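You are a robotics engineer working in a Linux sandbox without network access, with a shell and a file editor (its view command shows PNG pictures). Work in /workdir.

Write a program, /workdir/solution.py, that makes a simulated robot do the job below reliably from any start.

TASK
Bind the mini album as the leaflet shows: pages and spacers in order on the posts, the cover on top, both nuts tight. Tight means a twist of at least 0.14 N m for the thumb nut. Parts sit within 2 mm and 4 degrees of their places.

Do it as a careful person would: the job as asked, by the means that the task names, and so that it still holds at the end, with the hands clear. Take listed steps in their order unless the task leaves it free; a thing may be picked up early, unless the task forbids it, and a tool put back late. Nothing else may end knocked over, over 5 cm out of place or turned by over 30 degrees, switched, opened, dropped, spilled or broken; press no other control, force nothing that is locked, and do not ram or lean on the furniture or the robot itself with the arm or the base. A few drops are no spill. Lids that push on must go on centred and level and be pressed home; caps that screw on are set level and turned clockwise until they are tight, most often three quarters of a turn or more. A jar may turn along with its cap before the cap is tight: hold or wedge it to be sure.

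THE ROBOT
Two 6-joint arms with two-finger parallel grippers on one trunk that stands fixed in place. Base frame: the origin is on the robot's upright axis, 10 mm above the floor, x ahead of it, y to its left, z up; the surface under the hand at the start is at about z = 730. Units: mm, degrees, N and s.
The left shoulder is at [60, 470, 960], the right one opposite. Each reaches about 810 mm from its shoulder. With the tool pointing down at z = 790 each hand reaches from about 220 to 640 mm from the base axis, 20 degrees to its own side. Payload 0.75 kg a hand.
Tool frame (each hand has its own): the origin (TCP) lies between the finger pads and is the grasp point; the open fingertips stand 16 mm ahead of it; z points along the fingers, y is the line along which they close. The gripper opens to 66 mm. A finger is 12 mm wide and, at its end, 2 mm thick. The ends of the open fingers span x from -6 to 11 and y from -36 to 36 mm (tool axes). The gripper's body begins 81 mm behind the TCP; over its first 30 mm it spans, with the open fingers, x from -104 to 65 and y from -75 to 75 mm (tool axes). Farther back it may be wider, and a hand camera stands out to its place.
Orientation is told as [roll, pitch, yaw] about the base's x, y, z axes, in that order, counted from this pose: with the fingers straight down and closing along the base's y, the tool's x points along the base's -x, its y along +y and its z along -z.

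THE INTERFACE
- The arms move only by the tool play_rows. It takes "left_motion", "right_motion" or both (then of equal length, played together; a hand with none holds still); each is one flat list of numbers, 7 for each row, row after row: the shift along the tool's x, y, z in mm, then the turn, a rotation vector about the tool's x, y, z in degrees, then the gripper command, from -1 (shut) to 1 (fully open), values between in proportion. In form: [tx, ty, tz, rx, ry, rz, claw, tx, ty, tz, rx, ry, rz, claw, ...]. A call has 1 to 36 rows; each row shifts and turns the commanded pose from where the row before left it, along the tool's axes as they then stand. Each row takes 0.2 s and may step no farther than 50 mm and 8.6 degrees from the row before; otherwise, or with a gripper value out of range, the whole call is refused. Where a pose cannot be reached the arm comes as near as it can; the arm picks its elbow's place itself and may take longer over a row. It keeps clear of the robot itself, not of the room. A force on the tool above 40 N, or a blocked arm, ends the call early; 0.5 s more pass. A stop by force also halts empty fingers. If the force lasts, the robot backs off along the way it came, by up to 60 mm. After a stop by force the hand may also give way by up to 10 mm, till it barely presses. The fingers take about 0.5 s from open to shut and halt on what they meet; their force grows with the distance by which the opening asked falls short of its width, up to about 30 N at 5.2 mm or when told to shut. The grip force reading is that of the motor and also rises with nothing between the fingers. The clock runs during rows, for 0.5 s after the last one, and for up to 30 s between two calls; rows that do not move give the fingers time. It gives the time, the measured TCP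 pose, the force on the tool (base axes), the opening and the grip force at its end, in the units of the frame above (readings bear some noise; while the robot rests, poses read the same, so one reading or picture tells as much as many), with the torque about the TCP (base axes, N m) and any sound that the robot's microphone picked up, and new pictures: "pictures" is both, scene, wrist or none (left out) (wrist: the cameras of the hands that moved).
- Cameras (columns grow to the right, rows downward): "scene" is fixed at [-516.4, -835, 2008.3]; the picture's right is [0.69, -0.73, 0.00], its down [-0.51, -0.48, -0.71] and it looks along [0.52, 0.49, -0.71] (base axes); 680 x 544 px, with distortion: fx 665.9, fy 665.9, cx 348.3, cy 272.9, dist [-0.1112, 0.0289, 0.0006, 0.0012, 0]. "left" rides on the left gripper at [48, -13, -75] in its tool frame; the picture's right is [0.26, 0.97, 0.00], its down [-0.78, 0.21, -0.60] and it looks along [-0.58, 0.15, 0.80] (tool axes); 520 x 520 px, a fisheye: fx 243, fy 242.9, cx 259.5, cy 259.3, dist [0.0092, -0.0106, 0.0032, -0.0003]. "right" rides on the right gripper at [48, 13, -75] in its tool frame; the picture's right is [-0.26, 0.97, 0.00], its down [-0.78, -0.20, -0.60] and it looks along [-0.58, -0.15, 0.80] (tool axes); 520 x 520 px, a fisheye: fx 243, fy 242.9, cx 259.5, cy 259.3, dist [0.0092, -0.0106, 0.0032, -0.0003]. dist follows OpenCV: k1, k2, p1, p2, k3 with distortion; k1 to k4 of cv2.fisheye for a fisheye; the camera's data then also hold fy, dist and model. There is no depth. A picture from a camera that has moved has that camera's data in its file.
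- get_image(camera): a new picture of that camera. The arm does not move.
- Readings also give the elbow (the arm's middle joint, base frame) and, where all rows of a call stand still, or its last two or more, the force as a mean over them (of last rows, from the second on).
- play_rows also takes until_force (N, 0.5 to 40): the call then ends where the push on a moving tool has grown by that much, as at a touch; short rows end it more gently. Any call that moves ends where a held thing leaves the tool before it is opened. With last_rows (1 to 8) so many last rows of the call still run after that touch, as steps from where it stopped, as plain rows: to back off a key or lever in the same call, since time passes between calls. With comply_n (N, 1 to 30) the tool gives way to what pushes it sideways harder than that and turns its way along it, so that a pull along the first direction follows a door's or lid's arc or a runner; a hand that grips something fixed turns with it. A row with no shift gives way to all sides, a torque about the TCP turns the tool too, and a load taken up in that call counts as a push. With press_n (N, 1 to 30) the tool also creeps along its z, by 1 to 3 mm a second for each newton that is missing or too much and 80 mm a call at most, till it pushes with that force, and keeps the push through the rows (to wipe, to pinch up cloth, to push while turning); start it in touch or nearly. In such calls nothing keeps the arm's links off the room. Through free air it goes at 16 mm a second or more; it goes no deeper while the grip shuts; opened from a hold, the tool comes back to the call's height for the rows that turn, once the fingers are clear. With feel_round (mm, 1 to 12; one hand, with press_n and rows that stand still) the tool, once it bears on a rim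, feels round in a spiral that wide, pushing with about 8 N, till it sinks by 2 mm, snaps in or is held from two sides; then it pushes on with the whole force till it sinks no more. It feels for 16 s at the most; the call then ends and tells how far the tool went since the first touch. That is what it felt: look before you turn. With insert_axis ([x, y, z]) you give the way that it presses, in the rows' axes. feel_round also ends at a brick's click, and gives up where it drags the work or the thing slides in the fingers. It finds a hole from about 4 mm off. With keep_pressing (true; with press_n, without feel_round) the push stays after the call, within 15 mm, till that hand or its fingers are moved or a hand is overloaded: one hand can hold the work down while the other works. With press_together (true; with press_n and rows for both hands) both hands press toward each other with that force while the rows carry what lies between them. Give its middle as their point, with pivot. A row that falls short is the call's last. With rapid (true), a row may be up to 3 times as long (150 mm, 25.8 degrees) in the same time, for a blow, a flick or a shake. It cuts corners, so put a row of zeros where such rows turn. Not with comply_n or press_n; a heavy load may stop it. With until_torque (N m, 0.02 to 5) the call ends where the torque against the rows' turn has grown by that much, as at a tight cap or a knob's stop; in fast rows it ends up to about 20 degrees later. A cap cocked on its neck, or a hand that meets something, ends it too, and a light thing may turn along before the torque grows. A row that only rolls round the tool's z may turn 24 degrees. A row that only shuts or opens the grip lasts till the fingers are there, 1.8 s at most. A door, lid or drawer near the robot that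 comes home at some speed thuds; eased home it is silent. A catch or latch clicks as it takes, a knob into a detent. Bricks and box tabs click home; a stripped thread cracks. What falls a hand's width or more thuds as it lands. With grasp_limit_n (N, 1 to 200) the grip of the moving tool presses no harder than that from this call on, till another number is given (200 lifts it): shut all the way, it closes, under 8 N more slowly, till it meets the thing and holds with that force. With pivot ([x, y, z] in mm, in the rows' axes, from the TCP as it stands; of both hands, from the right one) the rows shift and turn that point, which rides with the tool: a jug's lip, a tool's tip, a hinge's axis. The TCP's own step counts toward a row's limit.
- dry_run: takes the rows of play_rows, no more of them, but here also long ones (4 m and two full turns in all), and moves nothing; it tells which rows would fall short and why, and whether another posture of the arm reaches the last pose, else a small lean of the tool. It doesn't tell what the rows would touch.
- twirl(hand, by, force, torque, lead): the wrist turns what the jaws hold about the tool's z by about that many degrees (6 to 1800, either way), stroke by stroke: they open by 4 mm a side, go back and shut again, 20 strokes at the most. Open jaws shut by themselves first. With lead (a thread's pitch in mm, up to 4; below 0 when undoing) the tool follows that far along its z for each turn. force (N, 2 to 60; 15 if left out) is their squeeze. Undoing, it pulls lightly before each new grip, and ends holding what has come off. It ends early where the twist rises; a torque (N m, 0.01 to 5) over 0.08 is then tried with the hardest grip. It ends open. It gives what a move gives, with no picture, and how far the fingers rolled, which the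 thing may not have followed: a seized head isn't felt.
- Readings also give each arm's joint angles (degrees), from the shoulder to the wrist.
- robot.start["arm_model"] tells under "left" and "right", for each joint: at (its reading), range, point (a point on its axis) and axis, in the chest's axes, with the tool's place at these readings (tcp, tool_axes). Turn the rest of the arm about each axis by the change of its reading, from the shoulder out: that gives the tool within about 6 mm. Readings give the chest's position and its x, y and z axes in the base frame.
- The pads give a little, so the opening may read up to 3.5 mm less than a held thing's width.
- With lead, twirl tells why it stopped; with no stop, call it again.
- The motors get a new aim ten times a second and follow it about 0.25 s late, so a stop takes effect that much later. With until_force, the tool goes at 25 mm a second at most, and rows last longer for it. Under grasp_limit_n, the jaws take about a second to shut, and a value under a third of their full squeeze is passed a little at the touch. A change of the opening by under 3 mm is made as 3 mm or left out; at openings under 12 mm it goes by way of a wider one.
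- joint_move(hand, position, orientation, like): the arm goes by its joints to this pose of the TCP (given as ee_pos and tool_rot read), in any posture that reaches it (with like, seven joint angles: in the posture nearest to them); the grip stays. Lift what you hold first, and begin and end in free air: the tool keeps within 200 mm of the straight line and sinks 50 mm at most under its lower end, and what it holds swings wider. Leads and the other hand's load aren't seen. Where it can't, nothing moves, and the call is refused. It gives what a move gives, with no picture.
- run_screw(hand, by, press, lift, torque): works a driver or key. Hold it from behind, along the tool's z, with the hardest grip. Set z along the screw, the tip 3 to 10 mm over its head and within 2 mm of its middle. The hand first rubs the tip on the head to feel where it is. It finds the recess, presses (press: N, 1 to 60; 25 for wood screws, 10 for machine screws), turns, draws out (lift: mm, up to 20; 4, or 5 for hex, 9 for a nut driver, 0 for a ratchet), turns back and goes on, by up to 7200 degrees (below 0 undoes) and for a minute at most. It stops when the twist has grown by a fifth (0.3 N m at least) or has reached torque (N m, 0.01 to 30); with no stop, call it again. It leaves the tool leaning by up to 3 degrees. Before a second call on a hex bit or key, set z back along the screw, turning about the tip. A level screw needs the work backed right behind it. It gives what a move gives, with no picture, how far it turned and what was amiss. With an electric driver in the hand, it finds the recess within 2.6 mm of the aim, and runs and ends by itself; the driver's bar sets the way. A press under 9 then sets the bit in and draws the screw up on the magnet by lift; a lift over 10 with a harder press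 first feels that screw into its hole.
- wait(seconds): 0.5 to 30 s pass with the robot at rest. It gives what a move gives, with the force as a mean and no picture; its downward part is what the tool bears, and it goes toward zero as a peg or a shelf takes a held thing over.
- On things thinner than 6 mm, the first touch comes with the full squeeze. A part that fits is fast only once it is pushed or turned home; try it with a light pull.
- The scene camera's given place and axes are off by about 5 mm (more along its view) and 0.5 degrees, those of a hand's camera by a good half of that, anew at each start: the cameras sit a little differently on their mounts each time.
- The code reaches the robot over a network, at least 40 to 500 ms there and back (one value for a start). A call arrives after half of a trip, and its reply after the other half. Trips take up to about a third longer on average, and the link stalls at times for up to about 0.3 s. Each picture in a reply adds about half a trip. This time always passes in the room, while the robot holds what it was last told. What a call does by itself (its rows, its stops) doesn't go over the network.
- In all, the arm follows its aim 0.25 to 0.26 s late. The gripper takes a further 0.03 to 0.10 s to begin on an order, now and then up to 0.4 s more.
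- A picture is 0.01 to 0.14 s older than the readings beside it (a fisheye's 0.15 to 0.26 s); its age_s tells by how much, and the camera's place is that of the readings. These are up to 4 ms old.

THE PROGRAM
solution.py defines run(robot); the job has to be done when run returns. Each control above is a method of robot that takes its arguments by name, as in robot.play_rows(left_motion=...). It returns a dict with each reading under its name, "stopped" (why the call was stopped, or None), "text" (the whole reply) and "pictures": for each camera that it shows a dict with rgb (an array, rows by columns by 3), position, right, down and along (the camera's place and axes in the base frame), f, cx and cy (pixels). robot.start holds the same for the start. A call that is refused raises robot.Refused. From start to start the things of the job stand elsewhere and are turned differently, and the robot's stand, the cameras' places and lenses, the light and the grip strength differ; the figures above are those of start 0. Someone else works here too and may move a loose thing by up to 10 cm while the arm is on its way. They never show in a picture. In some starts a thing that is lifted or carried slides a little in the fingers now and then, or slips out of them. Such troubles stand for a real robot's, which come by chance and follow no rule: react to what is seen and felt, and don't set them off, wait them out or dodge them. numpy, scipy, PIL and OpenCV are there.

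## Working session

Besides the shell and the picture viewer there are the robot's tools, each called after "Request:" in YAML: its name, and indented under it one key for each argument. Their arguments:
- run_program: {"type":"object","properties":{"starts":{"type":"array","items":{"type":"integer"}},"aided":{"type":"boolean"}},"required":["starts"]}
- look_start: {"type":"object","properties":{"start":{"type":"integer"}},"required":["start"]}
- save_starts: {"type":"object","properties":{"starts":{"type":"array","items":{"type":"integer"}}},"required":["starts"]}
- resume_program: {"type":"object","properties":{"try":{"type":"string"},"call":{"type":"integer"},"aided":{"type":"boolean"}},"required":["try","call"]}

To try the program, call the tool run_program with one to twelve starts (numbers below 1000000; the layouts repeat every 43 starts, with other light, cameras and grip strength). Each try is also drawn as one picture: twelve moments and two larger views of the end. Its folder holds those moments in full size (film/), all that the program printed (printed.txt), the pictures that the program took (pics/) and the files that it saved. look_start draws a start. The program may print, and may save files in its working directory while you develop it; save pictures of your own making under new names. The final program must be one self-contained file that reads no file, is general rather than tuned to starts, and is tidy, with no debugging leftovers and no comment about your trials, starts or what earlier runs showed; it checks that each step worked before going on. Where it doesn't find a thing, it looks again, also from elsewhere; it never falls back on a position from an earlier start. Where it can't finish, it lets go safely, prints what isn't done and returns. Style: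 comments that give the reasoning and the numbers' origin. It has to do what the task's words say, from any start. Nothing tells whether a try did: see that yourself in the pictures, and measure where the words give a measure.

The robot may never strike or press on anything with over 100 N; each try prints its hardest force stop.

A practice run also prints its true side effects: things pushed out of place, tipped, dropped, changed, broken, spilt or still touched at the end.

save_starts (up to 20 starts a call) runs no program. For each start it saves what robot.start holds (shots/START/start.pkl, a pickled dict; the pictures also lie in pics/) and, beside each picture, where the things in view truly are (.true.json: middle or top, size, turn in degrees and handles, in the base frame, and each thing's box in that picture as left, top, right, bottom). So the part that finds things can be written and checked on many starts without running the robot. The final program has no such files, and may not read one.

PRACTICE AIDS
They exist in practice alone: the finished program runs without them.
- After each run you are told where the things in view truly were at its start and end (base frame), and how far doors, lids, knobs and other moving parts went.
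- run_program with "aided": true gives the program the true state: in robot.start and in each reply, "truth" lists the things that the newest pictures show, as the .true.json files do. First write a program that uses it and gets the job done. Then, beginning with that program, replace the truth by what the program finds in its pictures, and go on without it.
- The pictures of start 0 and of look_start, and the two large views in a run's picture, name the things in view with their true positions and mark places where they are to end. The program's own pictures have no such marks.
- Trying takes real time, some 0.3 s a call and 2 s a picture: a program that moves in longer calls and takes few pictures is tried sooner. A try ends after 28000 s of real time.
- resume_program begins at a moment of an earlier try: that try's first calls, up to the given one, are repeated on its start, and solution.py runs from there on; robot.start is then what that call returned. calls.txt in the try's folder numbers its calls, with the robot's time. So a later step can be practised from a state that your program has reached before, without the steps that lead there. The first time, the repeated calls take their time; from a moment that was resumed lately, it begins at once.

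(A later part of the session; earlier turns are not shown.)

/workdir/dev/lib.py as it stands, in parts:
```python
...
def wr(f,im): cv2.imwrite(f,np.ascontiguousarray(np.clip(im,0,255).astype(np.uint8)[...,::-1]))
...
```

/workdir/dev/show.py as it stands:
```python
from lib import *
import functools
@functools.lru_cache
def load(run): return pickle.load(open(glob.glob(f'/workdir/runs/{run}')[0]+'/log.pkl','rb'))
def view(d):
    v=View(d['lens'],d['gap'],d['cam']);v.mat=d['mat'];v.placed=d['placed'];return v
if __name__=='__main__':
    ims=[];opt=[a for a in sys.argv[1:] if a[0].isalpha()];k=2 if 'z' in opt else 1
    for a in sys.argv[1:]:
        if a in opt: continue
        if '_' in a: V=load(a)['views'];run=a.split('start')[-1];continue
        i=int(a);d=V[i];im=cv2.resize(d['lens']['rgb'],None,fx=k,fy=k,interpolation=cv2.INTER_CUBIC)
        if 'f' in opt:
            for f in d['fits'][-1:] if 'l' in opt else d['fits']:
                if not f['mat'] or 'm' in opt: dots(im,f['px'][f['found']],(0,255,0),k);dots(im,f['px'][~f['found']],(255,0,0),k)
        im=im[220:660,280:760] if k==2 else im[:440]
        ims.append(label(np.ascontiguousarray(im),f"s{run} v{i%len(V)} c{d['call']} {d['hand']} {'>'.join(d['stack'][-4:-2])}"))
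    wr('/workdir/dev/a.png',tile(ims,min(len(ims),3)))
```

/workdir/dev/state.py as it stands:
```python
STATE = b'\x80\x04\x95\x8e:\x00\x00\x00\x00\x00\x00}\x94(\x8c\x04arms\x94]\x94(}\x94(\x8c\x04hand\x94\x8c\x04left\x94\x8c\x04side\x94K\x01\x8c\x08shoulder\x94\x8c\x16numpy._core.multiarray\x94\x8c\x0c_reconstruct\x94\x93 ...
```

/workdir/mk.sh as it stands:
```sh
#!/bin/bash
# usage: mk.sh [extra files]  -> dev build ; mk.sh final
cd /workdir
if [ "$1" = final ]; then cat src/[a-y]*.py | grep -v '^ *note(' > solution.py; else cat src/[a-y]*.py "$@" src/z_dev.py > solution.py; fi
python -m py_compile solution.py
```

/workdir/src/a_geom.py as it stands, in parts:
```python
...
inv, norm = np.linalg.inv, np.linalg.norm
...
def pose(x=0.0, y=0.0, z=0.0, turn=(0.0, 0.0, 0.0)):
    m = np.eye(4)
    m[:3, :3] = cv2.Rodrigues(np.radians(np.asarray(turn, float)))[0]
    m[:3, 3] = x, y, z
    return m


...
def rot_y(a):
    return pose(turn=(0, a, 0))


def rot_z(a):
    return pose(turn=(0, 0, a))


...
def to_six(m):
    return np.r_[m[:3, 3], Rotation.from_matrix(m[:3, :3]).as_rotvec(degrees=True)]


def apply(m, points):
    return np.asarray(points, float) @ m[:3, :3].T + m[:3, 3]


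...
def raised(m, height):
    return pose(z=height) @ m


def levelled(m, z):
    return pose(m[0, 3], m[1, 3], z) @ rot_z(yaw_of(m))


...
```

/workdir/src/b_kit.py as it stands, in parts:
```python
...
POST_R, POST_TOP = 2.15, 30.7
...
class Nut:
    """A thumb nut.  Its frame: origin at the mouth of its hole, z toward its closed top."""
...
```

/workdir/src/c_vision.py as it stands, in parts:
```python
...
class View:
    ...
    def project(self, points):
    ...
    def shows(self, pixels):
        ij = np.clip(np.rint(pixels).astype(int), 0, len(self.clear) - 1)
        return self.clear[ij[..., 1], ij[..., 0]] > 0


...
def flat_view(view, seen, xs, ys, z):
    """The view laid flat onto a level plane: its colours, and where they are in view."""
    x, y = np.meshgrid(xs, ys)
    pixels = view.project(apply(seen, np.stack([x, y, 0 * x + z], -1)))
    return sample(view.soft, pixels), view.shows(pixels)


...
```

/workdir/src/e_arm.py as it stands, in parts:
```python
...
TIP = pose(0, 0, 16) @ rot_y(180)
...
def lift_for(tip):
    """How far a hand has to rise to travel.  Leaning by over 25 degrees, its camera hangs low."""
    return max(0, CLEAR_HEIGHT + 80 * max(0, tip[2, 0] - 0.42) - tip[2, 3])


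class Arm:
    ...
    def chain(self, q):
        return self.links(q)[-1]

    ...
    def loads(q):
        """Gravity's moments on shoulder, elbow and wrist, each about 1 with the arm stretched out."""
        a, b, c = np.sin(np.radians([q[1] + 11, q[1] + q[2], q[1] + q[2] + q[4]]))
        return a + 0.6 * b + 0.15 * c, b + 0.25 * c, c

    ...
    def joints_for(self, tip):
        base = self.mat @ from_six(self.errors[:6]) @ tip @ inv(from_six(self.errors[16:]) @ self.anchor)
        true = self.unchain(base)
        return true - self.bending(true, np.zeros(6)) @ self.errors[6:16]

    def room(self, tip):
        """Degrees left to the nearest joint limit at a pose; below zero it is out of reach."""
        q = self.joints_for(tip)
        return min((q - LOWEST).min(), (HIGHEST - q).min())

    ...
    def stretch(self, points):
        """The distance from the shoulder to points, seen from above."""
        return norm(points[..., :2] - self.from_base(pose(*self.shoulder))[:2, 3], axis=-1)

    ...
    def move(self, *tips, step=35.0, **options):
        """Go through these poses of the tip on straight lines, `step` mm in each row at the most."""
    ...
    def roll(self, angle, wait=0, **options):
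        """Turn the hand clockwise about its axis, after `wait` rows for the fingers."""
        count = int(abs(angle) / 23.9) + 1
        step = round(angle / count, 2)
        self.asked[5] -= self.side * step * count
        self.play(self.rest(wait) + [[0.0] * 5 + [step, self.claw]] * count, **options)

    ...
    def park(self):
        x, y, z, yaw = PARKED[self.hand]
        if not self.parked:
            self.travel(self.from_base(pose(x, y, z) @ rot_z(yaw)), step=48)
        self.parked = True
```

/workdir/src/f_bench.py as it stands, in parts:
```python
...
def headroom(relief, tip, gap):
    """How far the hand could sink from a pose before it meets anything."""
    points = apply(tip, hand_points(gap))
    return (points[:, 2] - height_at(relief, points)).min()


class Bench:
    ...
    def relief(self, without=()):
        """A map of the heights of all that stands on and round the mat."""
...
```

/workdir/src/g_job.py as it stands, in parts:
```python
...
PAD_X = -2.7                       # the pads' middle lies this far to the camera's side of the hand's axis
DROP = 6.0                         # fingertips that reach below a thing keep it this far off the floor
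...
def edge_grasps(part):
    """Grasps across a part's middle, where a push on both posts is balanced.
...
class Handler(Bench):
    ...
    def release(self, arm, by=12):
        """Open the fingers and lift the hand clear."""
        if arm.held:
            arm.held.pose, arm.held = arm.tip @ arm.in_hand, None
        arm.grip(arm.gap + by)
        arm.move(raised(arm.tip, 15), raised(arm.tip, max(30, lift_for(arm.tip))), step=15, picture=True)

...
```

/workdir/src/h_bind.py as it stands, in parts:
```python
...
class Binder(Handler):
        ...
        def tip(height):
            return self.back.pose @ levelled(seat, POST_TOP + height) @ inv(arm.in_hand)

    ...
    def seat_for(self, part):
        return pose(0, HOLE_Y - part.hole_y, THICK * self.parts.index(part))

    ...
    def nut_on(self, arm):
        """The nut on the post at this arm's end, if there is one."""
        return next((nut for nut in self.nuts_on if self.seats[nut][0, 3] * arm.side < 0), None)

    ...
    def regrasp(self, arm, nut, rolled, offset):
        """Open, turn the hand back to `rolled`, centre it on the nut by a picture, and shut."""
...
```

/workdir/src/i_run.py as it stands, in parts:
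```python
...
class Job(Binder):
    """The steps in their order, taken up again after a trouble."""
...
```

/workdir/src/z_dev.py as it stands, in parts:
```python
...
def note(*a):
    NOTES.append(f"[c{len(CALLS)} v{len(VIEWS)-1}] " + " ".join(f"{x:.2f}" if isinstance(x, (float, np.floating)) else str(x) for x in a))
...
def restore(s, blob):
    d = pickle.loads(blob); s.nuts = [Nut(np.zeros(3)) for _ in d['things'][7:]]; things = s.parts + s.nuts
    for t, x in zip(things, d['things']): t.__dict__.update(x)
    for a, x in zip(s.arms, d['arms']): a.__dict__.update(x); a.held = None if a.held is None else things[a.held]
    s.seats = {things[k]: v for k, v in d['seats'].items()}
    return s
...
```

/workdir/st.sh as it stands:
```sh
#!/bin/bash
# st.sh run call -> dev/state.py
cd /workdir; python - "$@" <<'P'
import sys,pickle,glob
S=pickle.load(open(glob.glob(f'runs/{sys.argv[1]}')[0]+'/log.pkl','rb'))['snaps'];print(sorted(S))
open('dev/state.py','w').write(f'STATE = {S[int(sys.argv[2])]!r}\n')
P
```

```bash
cd /workdir && ./st.sh 039_start5 210 && cat > dev/exp.py <<'E'
def run(robot):
    job = restore(Job(robot), STATE)
    arm = job.arms[0]; nut = job.nut_on(arm)
    for k in range(9):
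        try: job.regrasp(arm, nut, -60, -PAD_X)
        except Trouble as e: note('TROUBLE', e); break
        T, G = [], []
        for _ in range(10):
            arm.roll(5); T.append(round(arm.twist * 100)); G.append(arm.gap)
        note('CURVE', T, G)
    job.release(arm); arm.other.move(raised(arm.other.tip, 35), step=12); arm.other.park(); arm.park()
    a = job.arms[1]
    for y in (-124,):
      for yaw, lean in ((0,0),(30,0),(60,0),(90,0),(120,0),(180,0),(0,30),(60,30),(90,30)):
        out = []
        for z in (750, 775, 800, 850):
            at = a.chain(a.asked) @ inv(TIP)
            p1 = pose(380, y, z) @ rot_z(yaw) @ rot_y(-lean) @ inv(TIP); p2 = pose(-280) @ p1
            r = robot.dry_run(right_motion=[*to_six(inv(at) @ p1), 1, *to_six(inv(p1) @ p2), 1])
            out.append(r['text'][-200:].replace('\n', ' '))
        note('DRY', yaw, lean, out)
E
./mk.sh dev/state.py dev/exp.py
```

```text
[6, 27, 32, 37, 43, 48, 54, 59, 69, 78, 83, 88, 95, 101, 107, 115, 119, 126, 131, 134, 173, 179, 185, 210, 244, 248, 257, 262, 268, 298, 332, 336]
```

Request:
resume_program:
  try: "039_start5"
  call: 210

```text
start 5: the program ran to its end; ended at 623 s after 152 calls; force stops 0; side effects: none; picture: runs/040_start5/film.png
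truly, at the start (base frame, mm): album back cover middle [465.0, -78.0, 772.0], turned -93.0 degrees; album page middle [502.0, -285.0, 760.0], turned -93.0 degrees; spacer strip middle [354.0, 132.0, 759.0], turned -93.0 degrees; album page middle [430.0, 129.0, 760.0], turned -93.0 degrees; spacer strip middle [336.0, -277.0, 759.0], turned -93.0 degrees; album page middle [520.0, 125.0, 759.0], turned -93.0 degrees; album front cover middle [416.0, -281.0, 759.0], turned -93.0 degrees; thumb nut middle [325.0, -49.0, 756.0], turned -64.0 degrees; thumb nut middle [606.0, 89.0, 747.0], turned 178.0 degrees; album project board middle [405.0, -75.0, 749.0], turned -93.0 degrees
truly, at the end (base frame, mm): album back cover middle [288.0, 7.0, 764.0], turned -92.0 degrees; album page middle [284.0, 7.0, 755.0], turned -92.0 degrees; album page middle [284.0, 8.0, 761.0], turned -92.0 degrees; album page middle [285.0, 7.0, 766.0], turned -92.0 degrees; album front cover middle [288.0, 7.0, 769.0], turned -92.0 degrees; thumb nut middle [275.0, -150.0, 756.0], turned -57.0 degrees; thumb nut middle [308.0, 62.0, 777.0], turned 17.0 degrees; battery light bar middle [446.0, -668.0, 757.0], turned -94.0 degrees; tree layer middle [493.0, -671.0, 799.0], turned -94.0 degrees; album project board middle [405.0, -75.0, 749.0], turned -93.0 degrees; scalloped mount middle [541.0, -674.0, 799.0], turned -94.0 degrees; grass layer middle [592.0, -677.0, 799.0], turned -94.0 degrees
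```

```bash
cd /workdir && d=$(ls -d runs/* | tail -1); grep -E 'CURVE|TROUBLE|!!|holder|Error' $d/notes.txt | cut -c1-200; grep DRY $d/notes.txt | head -1 | cut -c1-600; grep DRY $d/notes.txt | python -c "
import sys,re
for l in sys.stdin: print(l.split('DRY')[1][:8], [round(100+float(x)) for x in re.findall(r'short by ([\d.]+)',l)], l.count('body'))"
```

```text
[c1 v0]   holder [65.88 -5.47 21.22] 1.43
[c12 v0] CURVE [15, 16, 16, 12, 9, 17, 16, 16, 22, 18] [19.1, 19.1, 18.9, 18.8, 18.6, 18.4, 18.4, 18.4, 18.3, 18.4]
[c13 v1]   holder [65.93 -5.9  21.23] 1.30
[c26 v1] CURVE [22, 17, 20, 17, 12, 9, 6, 9, 13, 14] [18.6, 18.8, 18.9, 19.1, 19.1, 19.1, 18.8, 18.6, 18.4, 18.4]
[c27 v2]   holder [65.97 -5.4  21.22] 1.20
[c39 v2] CURVE [19, 21, 28, 22, 19, 16, 12, 5, 14, 18] [18.4, 18.4, 18.8, 18.9, 19.1, 19.1, 18.9, 18.8, 18.4, 18.4]
[c40 v3]   holder [66.02 -5.31 21.24] 1.14
[c51 v3] CURVE [20, 17, 23, 26, 19, 14, 12, 7, 12, 15] [18.4, 18.4, 18.8, 18.9, 19.1, 19.1, 18.9, 18.8, 18.4, 18.4]
[c52 v4]   holder [65.97 -5.26 21.24] 1.11
[c63 v4] CURVE [19, 19, 29, 26, 24, 12, 8, 11, 14, 16] [18.4, 18.4, 18.8, 18.9, 19.1, 19.1, 18.9, 18.8, 18.4, 18.4]
[c64 v5]   holder [65.99 -5.32 21.44] 1.09
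[c75 v5] CURVE [23, 23, 26, 23, 19, 17, 14, 10, 10, 17] [18.4, 18.4, 18.8, 18.9, 19.1, 19.1, 18.9, 18.8, 18.4, 18.4]
[c76 v6]   holder [65.7  -5.35 21.44] 0.98
[c87 v6] CURVE [14, 27, 21, 25, 19, 19, 11, 10, 14, 20] [18.4, 18.4, 18.8, 18.9, 19.1, 19.1, 18.9, 18.8, 18.4, 18.4]
[c88 v7]   holder [65.72 -5.18 21.5 ] 0.92
[c99 v7] CURVE [18, 22, 26, 20, 19, 18, 11, 10, 14, 15] [18.4, 18.4, 18.8, 18.9, 19.1, 19.1, 18.9, 18.8, 18.4, 18.4]
[c100 v8]   holder [65.23 -5.18 21.5 ] 0.79
[c111 v8] CURVE [19, 26, 29, 20, 23, 14, 10, 5, 11, 11] [18.4, 18.4, 18.6, 18.8, 19.1, 19.1, 18.9, 18.8, 18.6, 18.4]
[c117 v8]    !! dry_run None {'right hand would fall short': "row 2 (row 2: the arm would meet the robot's body; short by 102.0 mm and 0.0 degrees; no clear posture reaches the last pose from here)"}
[c118 v8]    !! dry_run None {'right hand would fall short': "row 2 (row 2: the arm would meet the robot's body; short by 96.0 mm and 0.0 degrees; no clear posture reaches the last pose from here)"}
[c119 v8]    !! dry_run None {'right hand would fall short': "row 2 (row 2: the arm would meet the robot's body; short by 89.0 mm and 0.0 degrees; no clear posture reaches the last pose from here)"}
[c120 v8]    !! dry_run None {'every row is in reach': ''}
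[c121 v8]    !! dry_run None {'right hand would fall short': "row 2 (row 2: the arm would meet the robot's body; short by 111.0 mm and 0.0 degrees; no clear posture reaches the last pose from here)"}
[c122 v8]    !! dry_run None {'right hand would fall short': "row 2 (row 2: the arm would meet the robot's body; short by 105.0 mm and 0.0 degrees; no clear posture reaches the last pose from here)"}
[c123 v8]    !! dry_run None {'right hand would fall short': "row 2 (row 2: the arm would meet the robot's body; short by 95.0 mm and 0.0 degrees; no clear posture reaches the last pose from here)"}
[c124 v8]    !! dry_run None {'every row is in reach': ''}
[c125 v8]    !! dry_run None {'right hand would fall short': "row 2 (row 2: the arm would meet the robot's body; short by 111.0 mm and 0.0 degrees; no clear posture reaches the last pose from here)"}
[c126 v8]    !! dry_run None {'right hand would fall short': "row 2 (row 2: the arm would meet the robot's body; short by 107.0 mm and 0.0 degrees; no clear posture reaches the last pose from here)"}
[c127 v8]    !! dry_run None {'right hand would fall short': "row 2 (row 2: the arm would meet the robot's body; short by 94.0 mm and 0.0 degrees; no clear posture reaches the last pose from here)"}
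[c128 v8]    !! dry_run None {'every row is in reach': ''}
[c129 v8]    !! dry_run None {'right hand would fall short': "row 2 (row 2: the arm would meet the robot's body; short by 101.0 mm and 0.0 degrees; no clear posture reaches the last pose from here)"}
[c130 v8]    !! dry_run None {'right hand would fall short': "row 2 (row 2: the arm would meet the robot's body; short by 99.0 mm and 0.0 degrees; no clear posture reaches the last pose from here)"}
[c131 v8]    !! dry_run None {'right hand would fall short': "row 2 (row 2: the arm would meet the robot's body; short by 89.0 mm and 0.0 degrees; no clear posture reaches the last pose from here)"}
[c132 v8]    !! dry_run None {'every row is in reach': ''}
[c133 v8]    !! dry_run None {'right hand would fall short': "row 2 (row 2: the arm would meet the robot's body; short by 109.0 mm and 0.0 degrees; no clear posture reaches the last pose from here)"}
[c134 v8]    !! dry_run None {'right hand would fall short': "row 2 (row 2: the arm would meet the robot's body; short by 106.0 mm and 0.0 degrees; no clear posture reaches the last pose from here)"}
[c135 v8]    !! dry_run None {'right hand would fall short': "row 2 (row 2: the arm would meet the robot's body; short by 93.0 mm and 0.0 degrees; no clear posture reaches the last pose from here)"}
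[c136 v8]    !! dry_run None {'every row is in reach': ''}
[c137 v8]    !! dry_run None {'right hand would fall short': "row 2 (row 2: the arm would meet the robot's body; short by 102.0 mm and 0.0 degrees; no clear posture reaches the last pose from here)"}
[c138 v8]    !! dry_run None {'right hand would fall short': "row 2 (row 2: the arm would meet the robot's body; short by 98.0 mm and 0.0 degrees; no clear posture reaches the last pose from here)"}
[c139 v8]    !! dry_run None {'right hand would fall short': "row 2 (row 2: the arm would meet the robot's body; short by 87.0 mm and 0.0 degrees; no clear posture reaches the last pose from here)"}
[c140 v8]    !! dry_run None {'every row is in reach': ''}
[c141 v8]    !! dry_run None {'right hand would fall short': "row 2 (row 2: the arm would meet the robot's body; short by 179.0 mm and 0.0 degrees; no clear posture reaches the last pose from here)"}
[c142 v8]    !! dry_run None {'right hand would fall short': "row 2 (row 2: the arm would meet the robot's body; short by 181.0 mm and 0.0 degrees; no clear posture reaches the last pose from here)"}
[c143 v8]    !! dry_run None {'right hand would fall short': "row 2 (row 2: the arm would meet the robot's body; short by 114.0 mm and 0.0 degrees; no clear posture reaches the last pose from here)"}
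[c144 v8]    !! dry_run None {'every row is in reach': ''}
[c145 v8]    !! dry_run None {'right hand would fall short': "row 2 (row 2: the arm would meet the robot's body; short by 171.0 mm and 0.0 degrees; no clear posture reaches the last pose from here)"}
[c146 v8]    !! dry_run None {'right hand would fall short': "row 2 (row 2: the arm can't take that pose from this posture; short by 172.0 mm and 0.0 degrees; no clear posture reaches the last pose fr
[c147 v8]    !! dry_run None {'right hand would fall short': "row 2 (row 2: the arm would meet the robot's body; short by 112.0 mm and 0.0 degrees; no clear posture reaches the last pose from here)"}
[c148 v8]    !! dry_run None {'every row is in reach': ''}
[c149 v8]    !! dry_run None {'right hand would fall short': "row 2 (row 2: the arm would meet the robot's body; short by 150.0 mm and 0.0 degrees; no clear posture reaches the last pose from here)"}
[c150 v8]    !! dry_run None {'right hand would fall short': "row 2 (row 2: the arm would meet the robot's body; short by 101.0 mm and 0.0 degrees; no clear posture reaches the last pose from here)"}
[c151 v8]    !! dry_run None {'right hand would fall short': "row 2 (row 2: the arm would meet the robot's body; short by 96.0 mm and 0.0 degrees; no clear posture reaches the last pose from here)"}
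[c152 v8]    !! dry_run None {'every row is in reach': ''}
[c120 v8] DRY 0 0 ["right hand would fall short: row 2 (row 2: the arm would meet the robot's body; short by 102.0 mm and 0.0 degrees; no clear posture reaches the last pose from here)", "right hand would fall short: row 2 (row 2: the arm would meet the robot's body; short by 96.0 mm and 0.0 degrees; no clear posture reaches the last pose from here)", "right hand would fall short: row 2 (row 2: the arm would meet the robot's body; short by 89.0 mm and 0.0 degrees; no clear posture reaches the last pose from here)", 'every row is in reach']
 0 0 ["r [202, 196, 189] 3
 30 0 [" [211, 205, 195] 3
 60 0 [" [211, 207, 194] 3
 90 0 [" [201, 199, 189] 3
 120 0 [ [209, 206, 193] 3
 180 0 [ [202, 198, 187] 3
 0 30 [" [279, 281, 214] 3
 60 30 [ [271, 272, 212] 2
 90 30 [ [250, 201, 196] 3
```

```bash
cd /workdir/dev && cat > js.py <<'E'
from show import *
import lib
lib.note=lambda *a:None
def job_at(run,call):
    L=load(run);S=L['snaps'];k=max(c for c in S if c<=call)
    class R: start=dict([c for c in L['calls'][:k] if c[0]=='play_rows'][-1][2],pictures={})
    s=Job(R);d=pickle.loads(S[k]);s.nuts=[Nut(np.zeros(3)) for _ in d['things'][7:]];things=s.parts+s.nuts
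    for t,x in zip(things,d['things']): t.__dict__.update(x)
    for a,x in zip(s.arms,d['arms']): a.__dict__.update(x);a.held=None if a.held is None else things[a.held]
    s.seats={things[k]:v for k,v in d['seats'].items()}
    return s
E
cat > x7.py <<'E'
from js import *
j=job_at('039_start22',32);p=j.parts[1];a=j.arms[1]
rel,gr=j.relief([p]),j.relief(j.parts+j.nuts);goal=j.back.pose@levelled(j.seat_for(p),POST_TOP+8)
for g in edge_grasps(p):
    t=g.at(p.pose,rel);u=g.at(goal,gr,DROP)
    if abs(g.tip[2,1])<.01 or a.room(u)>0: print(to_six(g.tip),'pick',round(headroom(rel,t,g.gap),1),round(a.room(t),1),'goal',round(a.room(u),1),round(a.room(raised(u,lift_for(u))),1),a.joints_for(u).round())
print(a.stretch(goal[:3,3]),a.errors)
V=load('039_start5')['views'];ims=[]
for sx in(-1,1):
    d=min((d for d in V[62:] if d['mat'] is not None),key=lambda d:norm(inv(d['mat'])[:3,3]-[sx*200,-20,150])+1e3*(not view(d).shows(view(d).project(apply(d['mat'],[[sx*170,20,8],[sx*170,-60,8]]))).all()));v=view(d)
    xs,ys=np.arange(-60,60,.25)+sx*205,np.arange(145,-85,-.25)
    im,_=flat_view(v,v.mat,xs,ys,8);im=np.ascontiguousarray(im)
    for y,h in((110,21),(20,21),(-60,7)):
        for x in(-35,35): cv2.rectangle(im,(int((x-4+60)*4),int((145-y-h)*4)),(int((x+4+60)*4),int((145-y+h)*4)),(255,0,0))
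    ims.append(im)
wr('a.png',np.hstack(ims))
E
python x7.py
```

```text
[ 2.7  0.  -2.5  0.   0.   0. ] pick -0.9 24.4 goal 18.8 20.4 [ 58.  48.  66.   3.  69. 123.]
[ 2.7   0.   -3.38 -3.5   0.    0.  ] pick -5.0 22.1 goal 16.1 17.8 [ 58.  50.  61.   5.  74. 121.]
[ 2.7   0.   -3.38  3.5   0.    0.  ] pick -2.7 26.1 goal 21.0 22.8 [ 59.  46.  70.   1.  63. 124.]
[ 2.7   0.   -4.25 -7.    0.    0.  ] pick -9.1 19.5 goal 13.1 14.8 [ 57.  53.  56.   6.  80. 121.]
[ 2.7   0.   -4.25  7.    0.    0.  ] pick -6.6 27.6 goal 22.9 24.9 [ 60.  44.  75.  -1.  58. 126.]
[ 2.67  0.   -2.12  0.   -8.    0.  ] pick -1.1 24.5 goal 15.3 16.8 [ 61.  51.  59.  -4.  76. 128.]
[ 2.67  0.02 -3.   -3.49 -8.    0.24] pick -5.1 22.2 goal 12.4 14.0 [ 60.  54.  54.  -2.  82. 126.]
[ 2.67 -0.02 -3.    3.49 -8.   -0.24] pick -2.7 26.2 goal 17.6 19.4 [ 62.  49.  64.  -6.  71. 130.]
[ 2.67  0.05 -3.88 -6.99 -7.99  0.49] pick -9.2 19.7 goal 9.1 10.6 [ 60.  57.  48.  -0.  87. 124.]
[ 2.67 -0.05 -3.88  6.99 -7.99 -0.49] pick -6.5 27.7 goal 19.7 21.6 [ 62.  47.  69.  -9.  66. 133.]
[  2.6    0.    -1.76   0.   -16.     0.  ] pick -1.3 23.9 goal 10.7 12.2 [ 63.  56.  52. -10.  84. 131.]
[  2.6    0.05  -2.63  -3.48 -16.     0.49] pick -5.4 21.7 goal 7.5 8.9 [ 63.  59.  45.  -8.  90. 129.]
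[  2.6   -0.05  -2.63   3.48 -16.    -0.49] pick -2.6 25.5 goal 13.3 15.0 [ 64.  53.  57. -12.  79. 134.]
[  2.6    0.09  -3.51  -6.95 -15.98   0.98] pick -9.5 19.3 goal 3.4 4.9 [ 62.  63.  38.  -7.  96. 126.]
[  2.6   -0.09  -3.51   6.95 -15.98  -0.98] pick -6.4 27.0 goal 15.5 17.3 [ 65.  51.  62. -15.  74. 137.]
[  2.47   0.    -1.4    0.   -24.     0.  ] pick -1.7 22.5 goal 4.8 6.2 [ 66.  62.  42. -16.  94. 132.]
[  2.47   0.07  -2.28  -3.45 -23.99   0.73] pick -5.7 20.4 goal 0.6 2.0 [ 65.  66.  33. -14. 100. 129.]
[  2.47  -0.07  -2.28   3.45 -23.99  -0.73] pick -2.5 24.0 goal 7.8 9.4 [ 66.  59.  48. -18.  88. 136.]
[  2.47  -0.13  -3.16   6.9  -23.97  -1.47] pick -6.3 25.4 goal 10.3 12.1 [ 67.  56.  53. -20.  84. 139.]
[  2.34   0.    -1.15   0.   -30.     0.  ] pick -2.0 21.0 goal -1.4 0.4 [ 67.  68.  31. -20. 102. 132.]
[  2.34  -0.08  -2.03   3.42 -29.99  -0.92] pick -2.4 22.4 goal 2.6 4.6 [ 68.  64.  39. -22.  96. 136.]
[  2.34  -0.16  -2.91   6.84 -29.96  -1.83] pick -6.2 23.7 goal 5.5 7.7 [ 69.  61.  46. -24.  91. 140.]
[ -2.7   0.   -2.5   0.    0.  180. ] pick -0.9 24.2 goal 17.7 19.3 [ 59.  49.  64.   3.  70. -57.]
[ -2.7    0.    -3.38  -0.    -5.5  179.92] pick -2.7 25.9 goal 20.0 21.8 [ 59.  47.  69.   1.  65. -55.]
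[ -2.7    0.    -3.38   0.     5.5  179.92] pick -5.0 21.8 goal 15.0 16.6 [ 58.  52.  59.   5.  76. -58.]
[ -2.7    0.    -4.25  -0.   -10.99 179.66] pick -6.6 27.5 goal 22.0 23.9 [ 60.  45.  73.  -1.  60. -53.]
[ -2.7    0.    -4.25   0.    10.99 179.66] pick -9.1 19.3 goal 11.9 13.5 [ 57.  55.  53.   6.  81. -59.]
[ -2.67   0.    -2.12  12.56  -0.   179.56] pick -1.1 23.6 goal 20.5 22.1 [ 56.  46.  70.  11.  64. -63.]
[  -2.67   -0.02   -3.    -12.53    5.48 -179.23] pick -2.7 25.4 goal 22.6 24.4 [ 57.  44.  74.  10.  58. -63.]
[ -2.67   0.02  -3.    12.53   5.48 179.23] pick -5.1 21.3 goal 17.9 19.6 [ 55.  49.  65.  13.  69. -64.]
[  -2.67   -0.05   -3.88  -12.5    10.93 -178.74] pick -6.5 26.9 goal 24.5 26.5 [ 57.  42.  78.   8.  53. -62.]
[ -2.67   0.05  -3.88  12.5   10.93 178.74] pick -9.2 18.7 goal 15.1 16.9 [ 55.  51.  60.  14.  75. -64.]
[ -2.6    0.    -1.76  25.05  -0.   178.25] pick -1.3 22.3 goal 22.3 24.0 [ 53.  44.  74.  21.  59. -72.]
[  -2.6    -0.05   -2.63  -24.97    5.43 -177.68] pick -2.6 24.0 goal 24.2 26.1 [ 54.  42.  78.  20.  54. -72.]
[ -2.6    0.05  -2.63  24.97   5.43 177.68] pick -5.4 20.0 goal 19.9 21.7 [ 52.  47.  70.  21.  64. -71.]
[  -2.6    -0.09   -3.51  -24.87   10.82 -176.96] pick -6.4 25.5 goal 26.0 28.0 [ 54.  41.  82.  20.  48. -73.]
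[ -2.6    0.09  -3.51  24.87  10.82 176.96] pick -9.5 17.5 goal 17.3 19.2 [ 52.  49.  65.  22.  70. -70.]
[ -2.47   0.    -1.4   37.42  -0.   176.07] pick -1.7 20.2 goal 23.1 25.0 [ 50.  43.  78.  32.  56. -82.]
[  -2.47   -0.07   -2.28  -37.26    5.36 -175.28] pick -2.5 21.8 goal 24.9 26.9 [ 50.  42.  82.  32.  51. -84.]
[ -2.47   0.07  -2.28  37.26   5.36 175.28] pick -5.7 18.0 goal 21.0 22.9 [ 50.  46.  74.  31.  61. -80.]
[  -2.47   -0.13   -3.16  -37.06   10.66 -174.33] pick -6.3 23.2 goal 26.5 28.6 [ 51.  40.  86.  33.  46. -86.]
[ -2.47   0.13  -3.16  37.06  10.66 174.33] pick -9.8 15.6 goal 18.6 20.6 [ 49.  48.  70.  31.  66. -78.]
[ -2.34   0.    -1.15  46.59  -0.   173.87] pick -2.0 18.2 goal 23.2 25.8 [ 48.  43.  81.  40.  55. -90.]
[  -2.34   -0.08   -2.03  -46.33    5.28 -172.92] pick -2.4 19.7 goal 24.8 27.5 [ 48.  42.  84.  41.  50. -93.]
[ -2.34   0.08  -2.03  46.33   5.28 172.92] pick -6.0 16.1 goal 21.2 23.8 [ 47.  45.  77.  39.  60. -87.]
[  -2.34   -0.16   -2.91  -46.04   10.51 -171.82] pick -6.2 21.1 goal 26.3 29.2 [ 49.  40.  88.  43.  46. -97.]
[ -2.34   0.16  -2.91  46.04  10.51 171.82] pick -10.1 13.8 goal 19.0 21.7 [ 47.  47.  73.  38.  64. -85.]
539.6699673070486 [ 3.89 22.3   5.63  0.02  0.03  4.55 -0.07  0.17 -0.09 -3.11 -2.87 -4.03  0.05  0.03 -0.12 -0.78 -0.37  0.26 -0.03 -0.05 -0.13  0.02]
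```

View /workdir/dev/a.png

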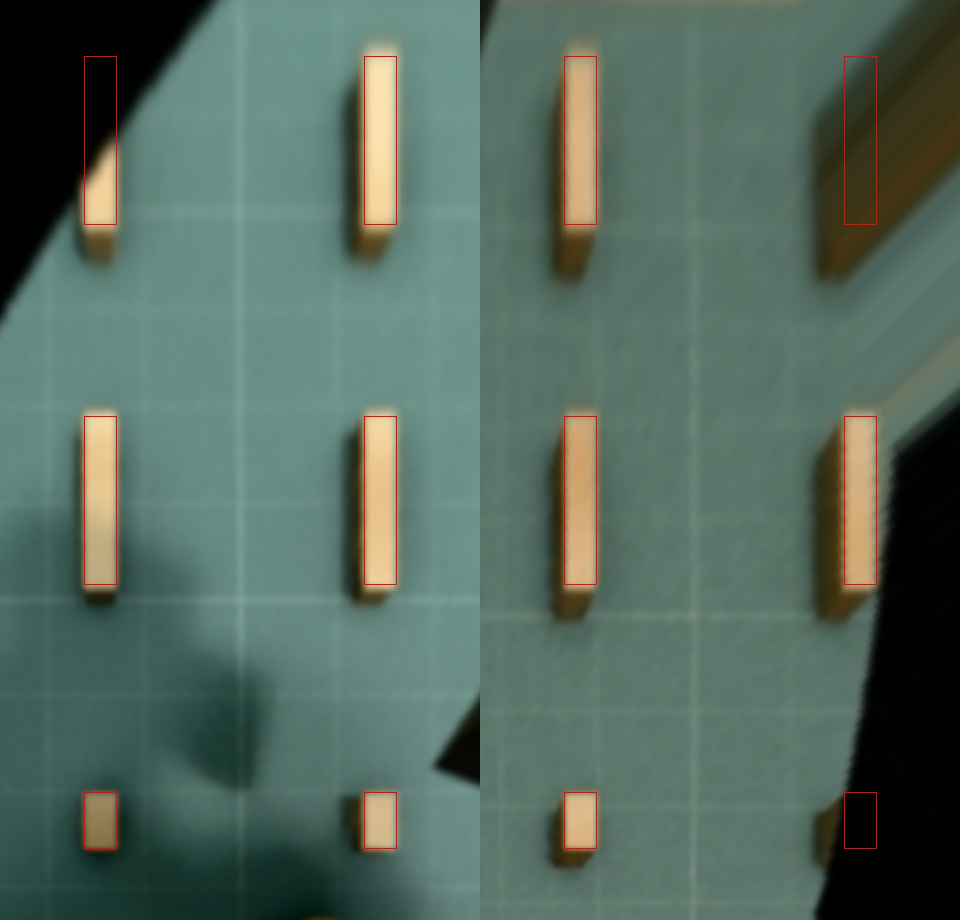

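```bash
cd /workdir && ls && wc -l src/* && cat mk.sh && cat src/a_geom.py src/b_kit.py
```

```text
__pycache__
dev
mk.sh
n.sh
pics
runs
shots
solution.py
src
st.sh
start0
t.sh
   85 src/a_geom.py
  156 src/b_kit.py
  333 src/c_vision.py
  155 src/d_nut.py
  339 src/e_arm.py
  274 src/f_bench.py
  207 src/g_job.py
  314 src/h_bind.py
   95 src/i_run.py
   64 src/z_dev.py
 2022 total
#!/bin/bash
# usage: mk.sh [extra files]  -> dev build ; mk.sh final
cd /workdir
if [ "$1" = final ]; then cat src/[a-y]*.py | grep -v '^ *note(' > solution.py; else cat src/[a-y]*.py "$@" src/z_dev.py > solution.py; fi
python -m py_compile solution.py
from copy import copy
from functools import lru_cache
from itertools import chain

import cv2
import numpy as np
from scipy.ndimage import gaussian_filter1d, map_coordinates
from scipy.spatial.transform import Rotation

inv, norm = np.linalg.inv, np.linalg.norm
UP = np.array([0.0, 0.0, 1.0])


# ---------------------------------------------------------------- poses (4 x 4; mm, degrees)

def pose(x=0.0, y=0.0, z=0.0, turn=(0.0, 0.0, 0.0)):
    m = np.eye(4)
    m[:3, :3] = cv2.Rodrigues(np.radians(np.asarray(turn, float)))[0]
    m[:3, 3] = x, y, z
    return m


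def rot_x(a):
    return pose(turn=(a, 0, 0))


def rot_y(a):
    return pose(turn=(0, a, 0))


def rot_z(a):
    return pose(turn=(0, 0, a))


def from_six(v):
    return pose(*v[:3], turn=v[3:])


def to_six(m):
    return np.r_[m[:3, 3], Rotation.from_matrix(m[:3, :3]).as_rotvec(degrees=True)]


def apply(m, points):
    return np.asarray(points, float) @ m[:3, :3].T + m[:3, 3]


def yaw_of(m):
    return np.degrees(np.arctan2(m[1, 0], m[0, 0]))


def tilt_of(m):
    return np.degrees(np.arccos(np.clip(m[2, 2], -1, 1)))


def wrap(a):
    return (a + 180) % 360 - 180


def unit(v):
    return v / np.maximum(norm(v, axis=-1, keepdims=True), 1e-9)


def raised(m, height):
    return pose(z=height) @ m


def levelled(m, z):
    return pose(m[0, 3], m[1, 3], z) @ rot_z(yaw_of(m))


def frame(origin, z, y):
    """The pose with this z axis and a y axis as near to the given one as it can be."""
    m, x = pose(*origin), unit(np.cross(y, z))
    m[:3, :3] = np.c_[x, np.cross(z, x), z]
    return m


def box(low, high):
    return np.array([[x, y, z] for x in (low[0], high[0]) for y in (low[1], high[1])
                     for z in (low[2], high[2])], float)


def apart(a, b):
    """The distance between two poses, seen from above."""
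    return norm(a[:2, 3] - b[:2, 3])


# ---------------------------------------------------------------- the kit
# Sizes and colours are those of the kit's parts as measured in pictures of them.
# Mat frame: origin in the middle of the mat's top, x to the robot's right, y away from it.
# A part's frame: origin in the middle of its underside, x along it, y toward its holes.

COLOUR = dict(mat=(95, 129, 118), pad=(176, 192, 191), table=(222, 189, 149),
              blue=(120, 166, 210), yellow=(235, 201, 88), green=(135, 215, 132),
              brown=(167, 130, 86), cream=(228, 214, 188), red=(215, 84, 110),
              white=(235, 232, 215))
MAT_HALF, MAT_THICK, GRID_STEP = np.array([300.0, 165.0]), 9.0, 25.4
PAD_MIDDLE, PAD_HALF, PAD_TOP = np.array([0.0, 60.0]), np.array([100.0, 55.0]), 8.0
LENGTH, THICK = 160.0, 3.0
HOLE_X, HOLE_Y, HOLE_R = 55.0, 18.0, 3.0
POST_R, POST_TOP = 2.15, 30.7
PHOTO_X = (-50.67, 0.0, 50.67)
NUT_R, NUT_WIDTH, NUT_TOP = 10.0, 19.5, 14.0
NUT_PROFILE = ((0.0, 5.8), (3.7, 9.75), (12.5, 9.75), (14.0, 8.8))      # height and radius of its rims

# A shape is an array of edge points.  Its columns: place, direction (the named colour lies to the
# left of it), that colour, the height of the wall under the edge, and the kind of edge.
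XYZ, ALONG, RGB, WALL, KIND = slice(0, 3), slice(3, 6), slice(6, 9), 9, 10
VIVID, PALE, LINE, SHINY = range(4)


def edge(a, b, z, colour, wall=0.0, step=4.0, kind=None):
    a, b = np.array(a, float), np.array(b, float)
    n = max(2, int(norm(b - a) / step) + 1)
    if kind is None:
        kind = PALE if colour in ("cream", "white") else VIVID
    rest = [z, *unit(b - a), 0, *COLOUR[colour], wall, kind]
    return np.c_[np.linspace(a, b, n), np.tile(rest, (n, 1))]


def outline(middle, half, z, colour, wall=0.0, corner=4.0, step=4.0):
    """The four sides of a rectangle, without its corners."""
    (x0, y0), (x1, y1), c = np.subtract(middle, half), np.add(middle, half), corner
    sides = (((x0 + c, y0), (x1 - c, y0)), ((x1, y0 + c), (x1, y1 - c)),
             ((x1 - c, y1), (x0 + c, y1)), ((x0, y1 - c), (x0, y0 + c)))
    return np.vstack([edge(a, b, z, colour, wall, step) for a, b in sides])


def hole_rims(y, colour):
    a = np.radians(np.arange(0, 360, 22.5))
    rest = np.tile([0, *COLOUR[colour], THICK, VIVID], (len(a), 1))
    return np.vstack([np.c_[x + HOLE_R * np.cos(a), y + HOLE_R * np.sin(a), 0 * a + THICK,
                            np.sin(a), -np.cos(a), rest] for x in (-HOLE_X, HOLE_X)])


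def moved(m, shape):
    shape = shape.copy()
    shape[:, XYZ], shape[:, ALONG] = apply(m, shape[:, XYZ]), shape[:, ALONG] @ m[:3, :3].T
    return shape


class Part:
    """A cover, page or spacer: how it looks, where the kit keeps it, and where it was last seen."""

    def __init__(self, name, colour, slot, width=50.0, tab=None, photo=0.0):
        self.name, self.colour, self.width, self.tab = name, colour, width, tab
        self.half = np.array([LENGTH, width]) / 2
        self.hole_y = HOLE_Y if width > 20 else 0.0
        self.holes = np.array([[x, self.hole_y, 0] for x in (-HOLE_X, HOLE_X)])
        self.slot = self.pose = pose(*slot, PAD_TOP)
        self.mark = colour, 0.0, self.half              # the patch that gives it away: colour, y, half size
        self.bodies = [box((*-self.half, 0), (*self.half, THICK + photo))]
        rim = outline((0, 0), self.half, THICK, colour, THICK, 3.0)
        if name == "back cover":
            pieces = [rim]
            self.bodies += [box((x - POST_R, HOLE_Y - POST_R, 0), (x + POST_R, HOLE_Y + POST_R, POST_TOP))
                            for x in (-HOLE_X, HOLE_X)]
        elif name == "front cover":                     # its spine band begins at y = 11
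            rim[rim[:, 1] > 11, RGB], rim[rim[:, 1] > 11, KIND] = COLOUR["red"], VIVID
            self.mark = "red", HOLE_Y, (LENGTH / 2, 7)
            pieces = [rim, edge((-78, 11), (78, 11), THICK, "red"), hole_rims(HOLE_Y, "red")]
        elif tab is None:
            pieces = [rim, hole_rims(0.0, colour)]
        else:                                           # a 40 x 7 tab and three 40 x 27 photos
            pieces = [rim[(rim[:, 1] > -24.9) | (abs(rim[:, 0] - tab) > 22)],
                      edge((tab - 16, -32), (tab + 16, -32), THICK, colour, THICK),
                      hole_rims(HOLE_Y, colour)]
            pieces += [outline((x, -7.5), (20, 13.5), THICK + photo, "white", photo, 2.0)
                       for x in PHOTO_X]
            self.bodies.append(box((tab - 20, -32, 0), (tab + 20, -25, THICK)))
        self.shape = np.vstack(pieces)


class Nut:
    """A thumb nut.  Its frame: origin at the mouth of its hole, z toward its closed top."""

    name, bodies = "thumb nut", [box((-NUT_R, -NUT_R, 0), (NUT_R, NUT_R, NUT_TOP))]

    def __init__(self, middle):
        self.set(middle, UP)
        self.tight = False

    def set(self, middle, axis):
        self.pose = frame(middle - axis * NUT_TOP / 2, axis, np.cross(axis, [0.8, 0.6, 1e-3]))

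    @property
    def middle(self):
        return apply(self.pose, UP * NUT_TOP / 2)


def nut_height(tilt):
    """How high a nut's middle is when it rests at a tilt."""
    c, s = np.cos(np.radians(tilt)), abs(np.sin(np.radians(tilt)))
    return max((NUT_TOP / 2 - z) * c + r * s for z, r in NUT_PROFILE)


def corners(things):
    """The things' bodies where they lie."""
    return [apply(thing.pose, body) for thing in things for body in thing.bodies]


def post_outlines(eye, foot):
    """The silhouettes of the back cover's posts above the height `foot`, seen from `eye`."""
    rows = []
    for x in (-HOLE_X, HOLE_X):
        away = np.arctan2(HOLE_Y - eye[1], x - eye[0])
        for a in np.radians(np.linspace(-90, 90, 9)):
            c, s = np.cos(away + a), np.sin(away + a)
            place = [x + POST_R * c, HOLE_Y + POST_R * s]
            if abs(a) < 1.5:
                rows.append(place + [POST_TOP - 0.4, -s, c, 0])
            else:
                rows += [place + [z, 0, 0, -np.sign(a)] for z in np.linspace(foot + 1, POST_TOP - 1.5, 12)]
    return np.c_[rows, np.tile([*COLOUR["yellow"], 0, SHINY], (len(rows), 1))]


def kit_parts():
    """The back cover, then the layers in the order that the leaflet shows."""
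    return [Part("back cover", "cream", (0, 60)),
            Part("blue page", "blue", (205, 110), tab=PHOTO_X[2], photo=3.0),
            Part("first spacer", "brown", (205, -60), width=14.0),
            Part("yellow page", "yellow", (-205, 20), tab=PHOTO_X[1], photo=3.0),
            Part("second spacer", "brown", (-205, -60), width=14.0),
            Part("green page", "green", (-205, 110), tab=PHOTO_X[0]),
            Part("front cover", "cream", (205, 20))]


def grid_lines():
    """The mat's printed grid, at three points for each square, none of them at a crossing."""
    third = GRID_STEP / 3
    x, y = 33.5 * third, 18.5 * third
    ends = [((GRID_STEP * i, -y), (GRID_STEP * i, y)) for i in range(-11, 12)]
    ends += [((-x, GRID_STEP * i), (x, GRID_STEP * i)) for i in range(-6, 7)]
    lines = np.vstack([edge(a, b, 0, "mat", 0, third - 1e-6, LINE) for a, b in ends])
    return lines[(abs(lines[:, :2] - PAD_MIDDLE) > PAD_HALF + 6).any(1)]


MAT_RIMS = np.vstack([outline((0, 0), MAT_HALF, 0, "mat", MAT_THICK, 12, 8),
                      outline(PAD_MIDDLE, PAD_HALF, PAD_TOP, "pad", PAD_TOP, 7, 6)])
MAT_SHAPE = np.vstack([MAT_RIMS, grid_lines()])
KIT_SHAPE = np.vstack([MAT_RIMS] + [moved(p.slot, p.shape) for p in kit_parts()])
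```

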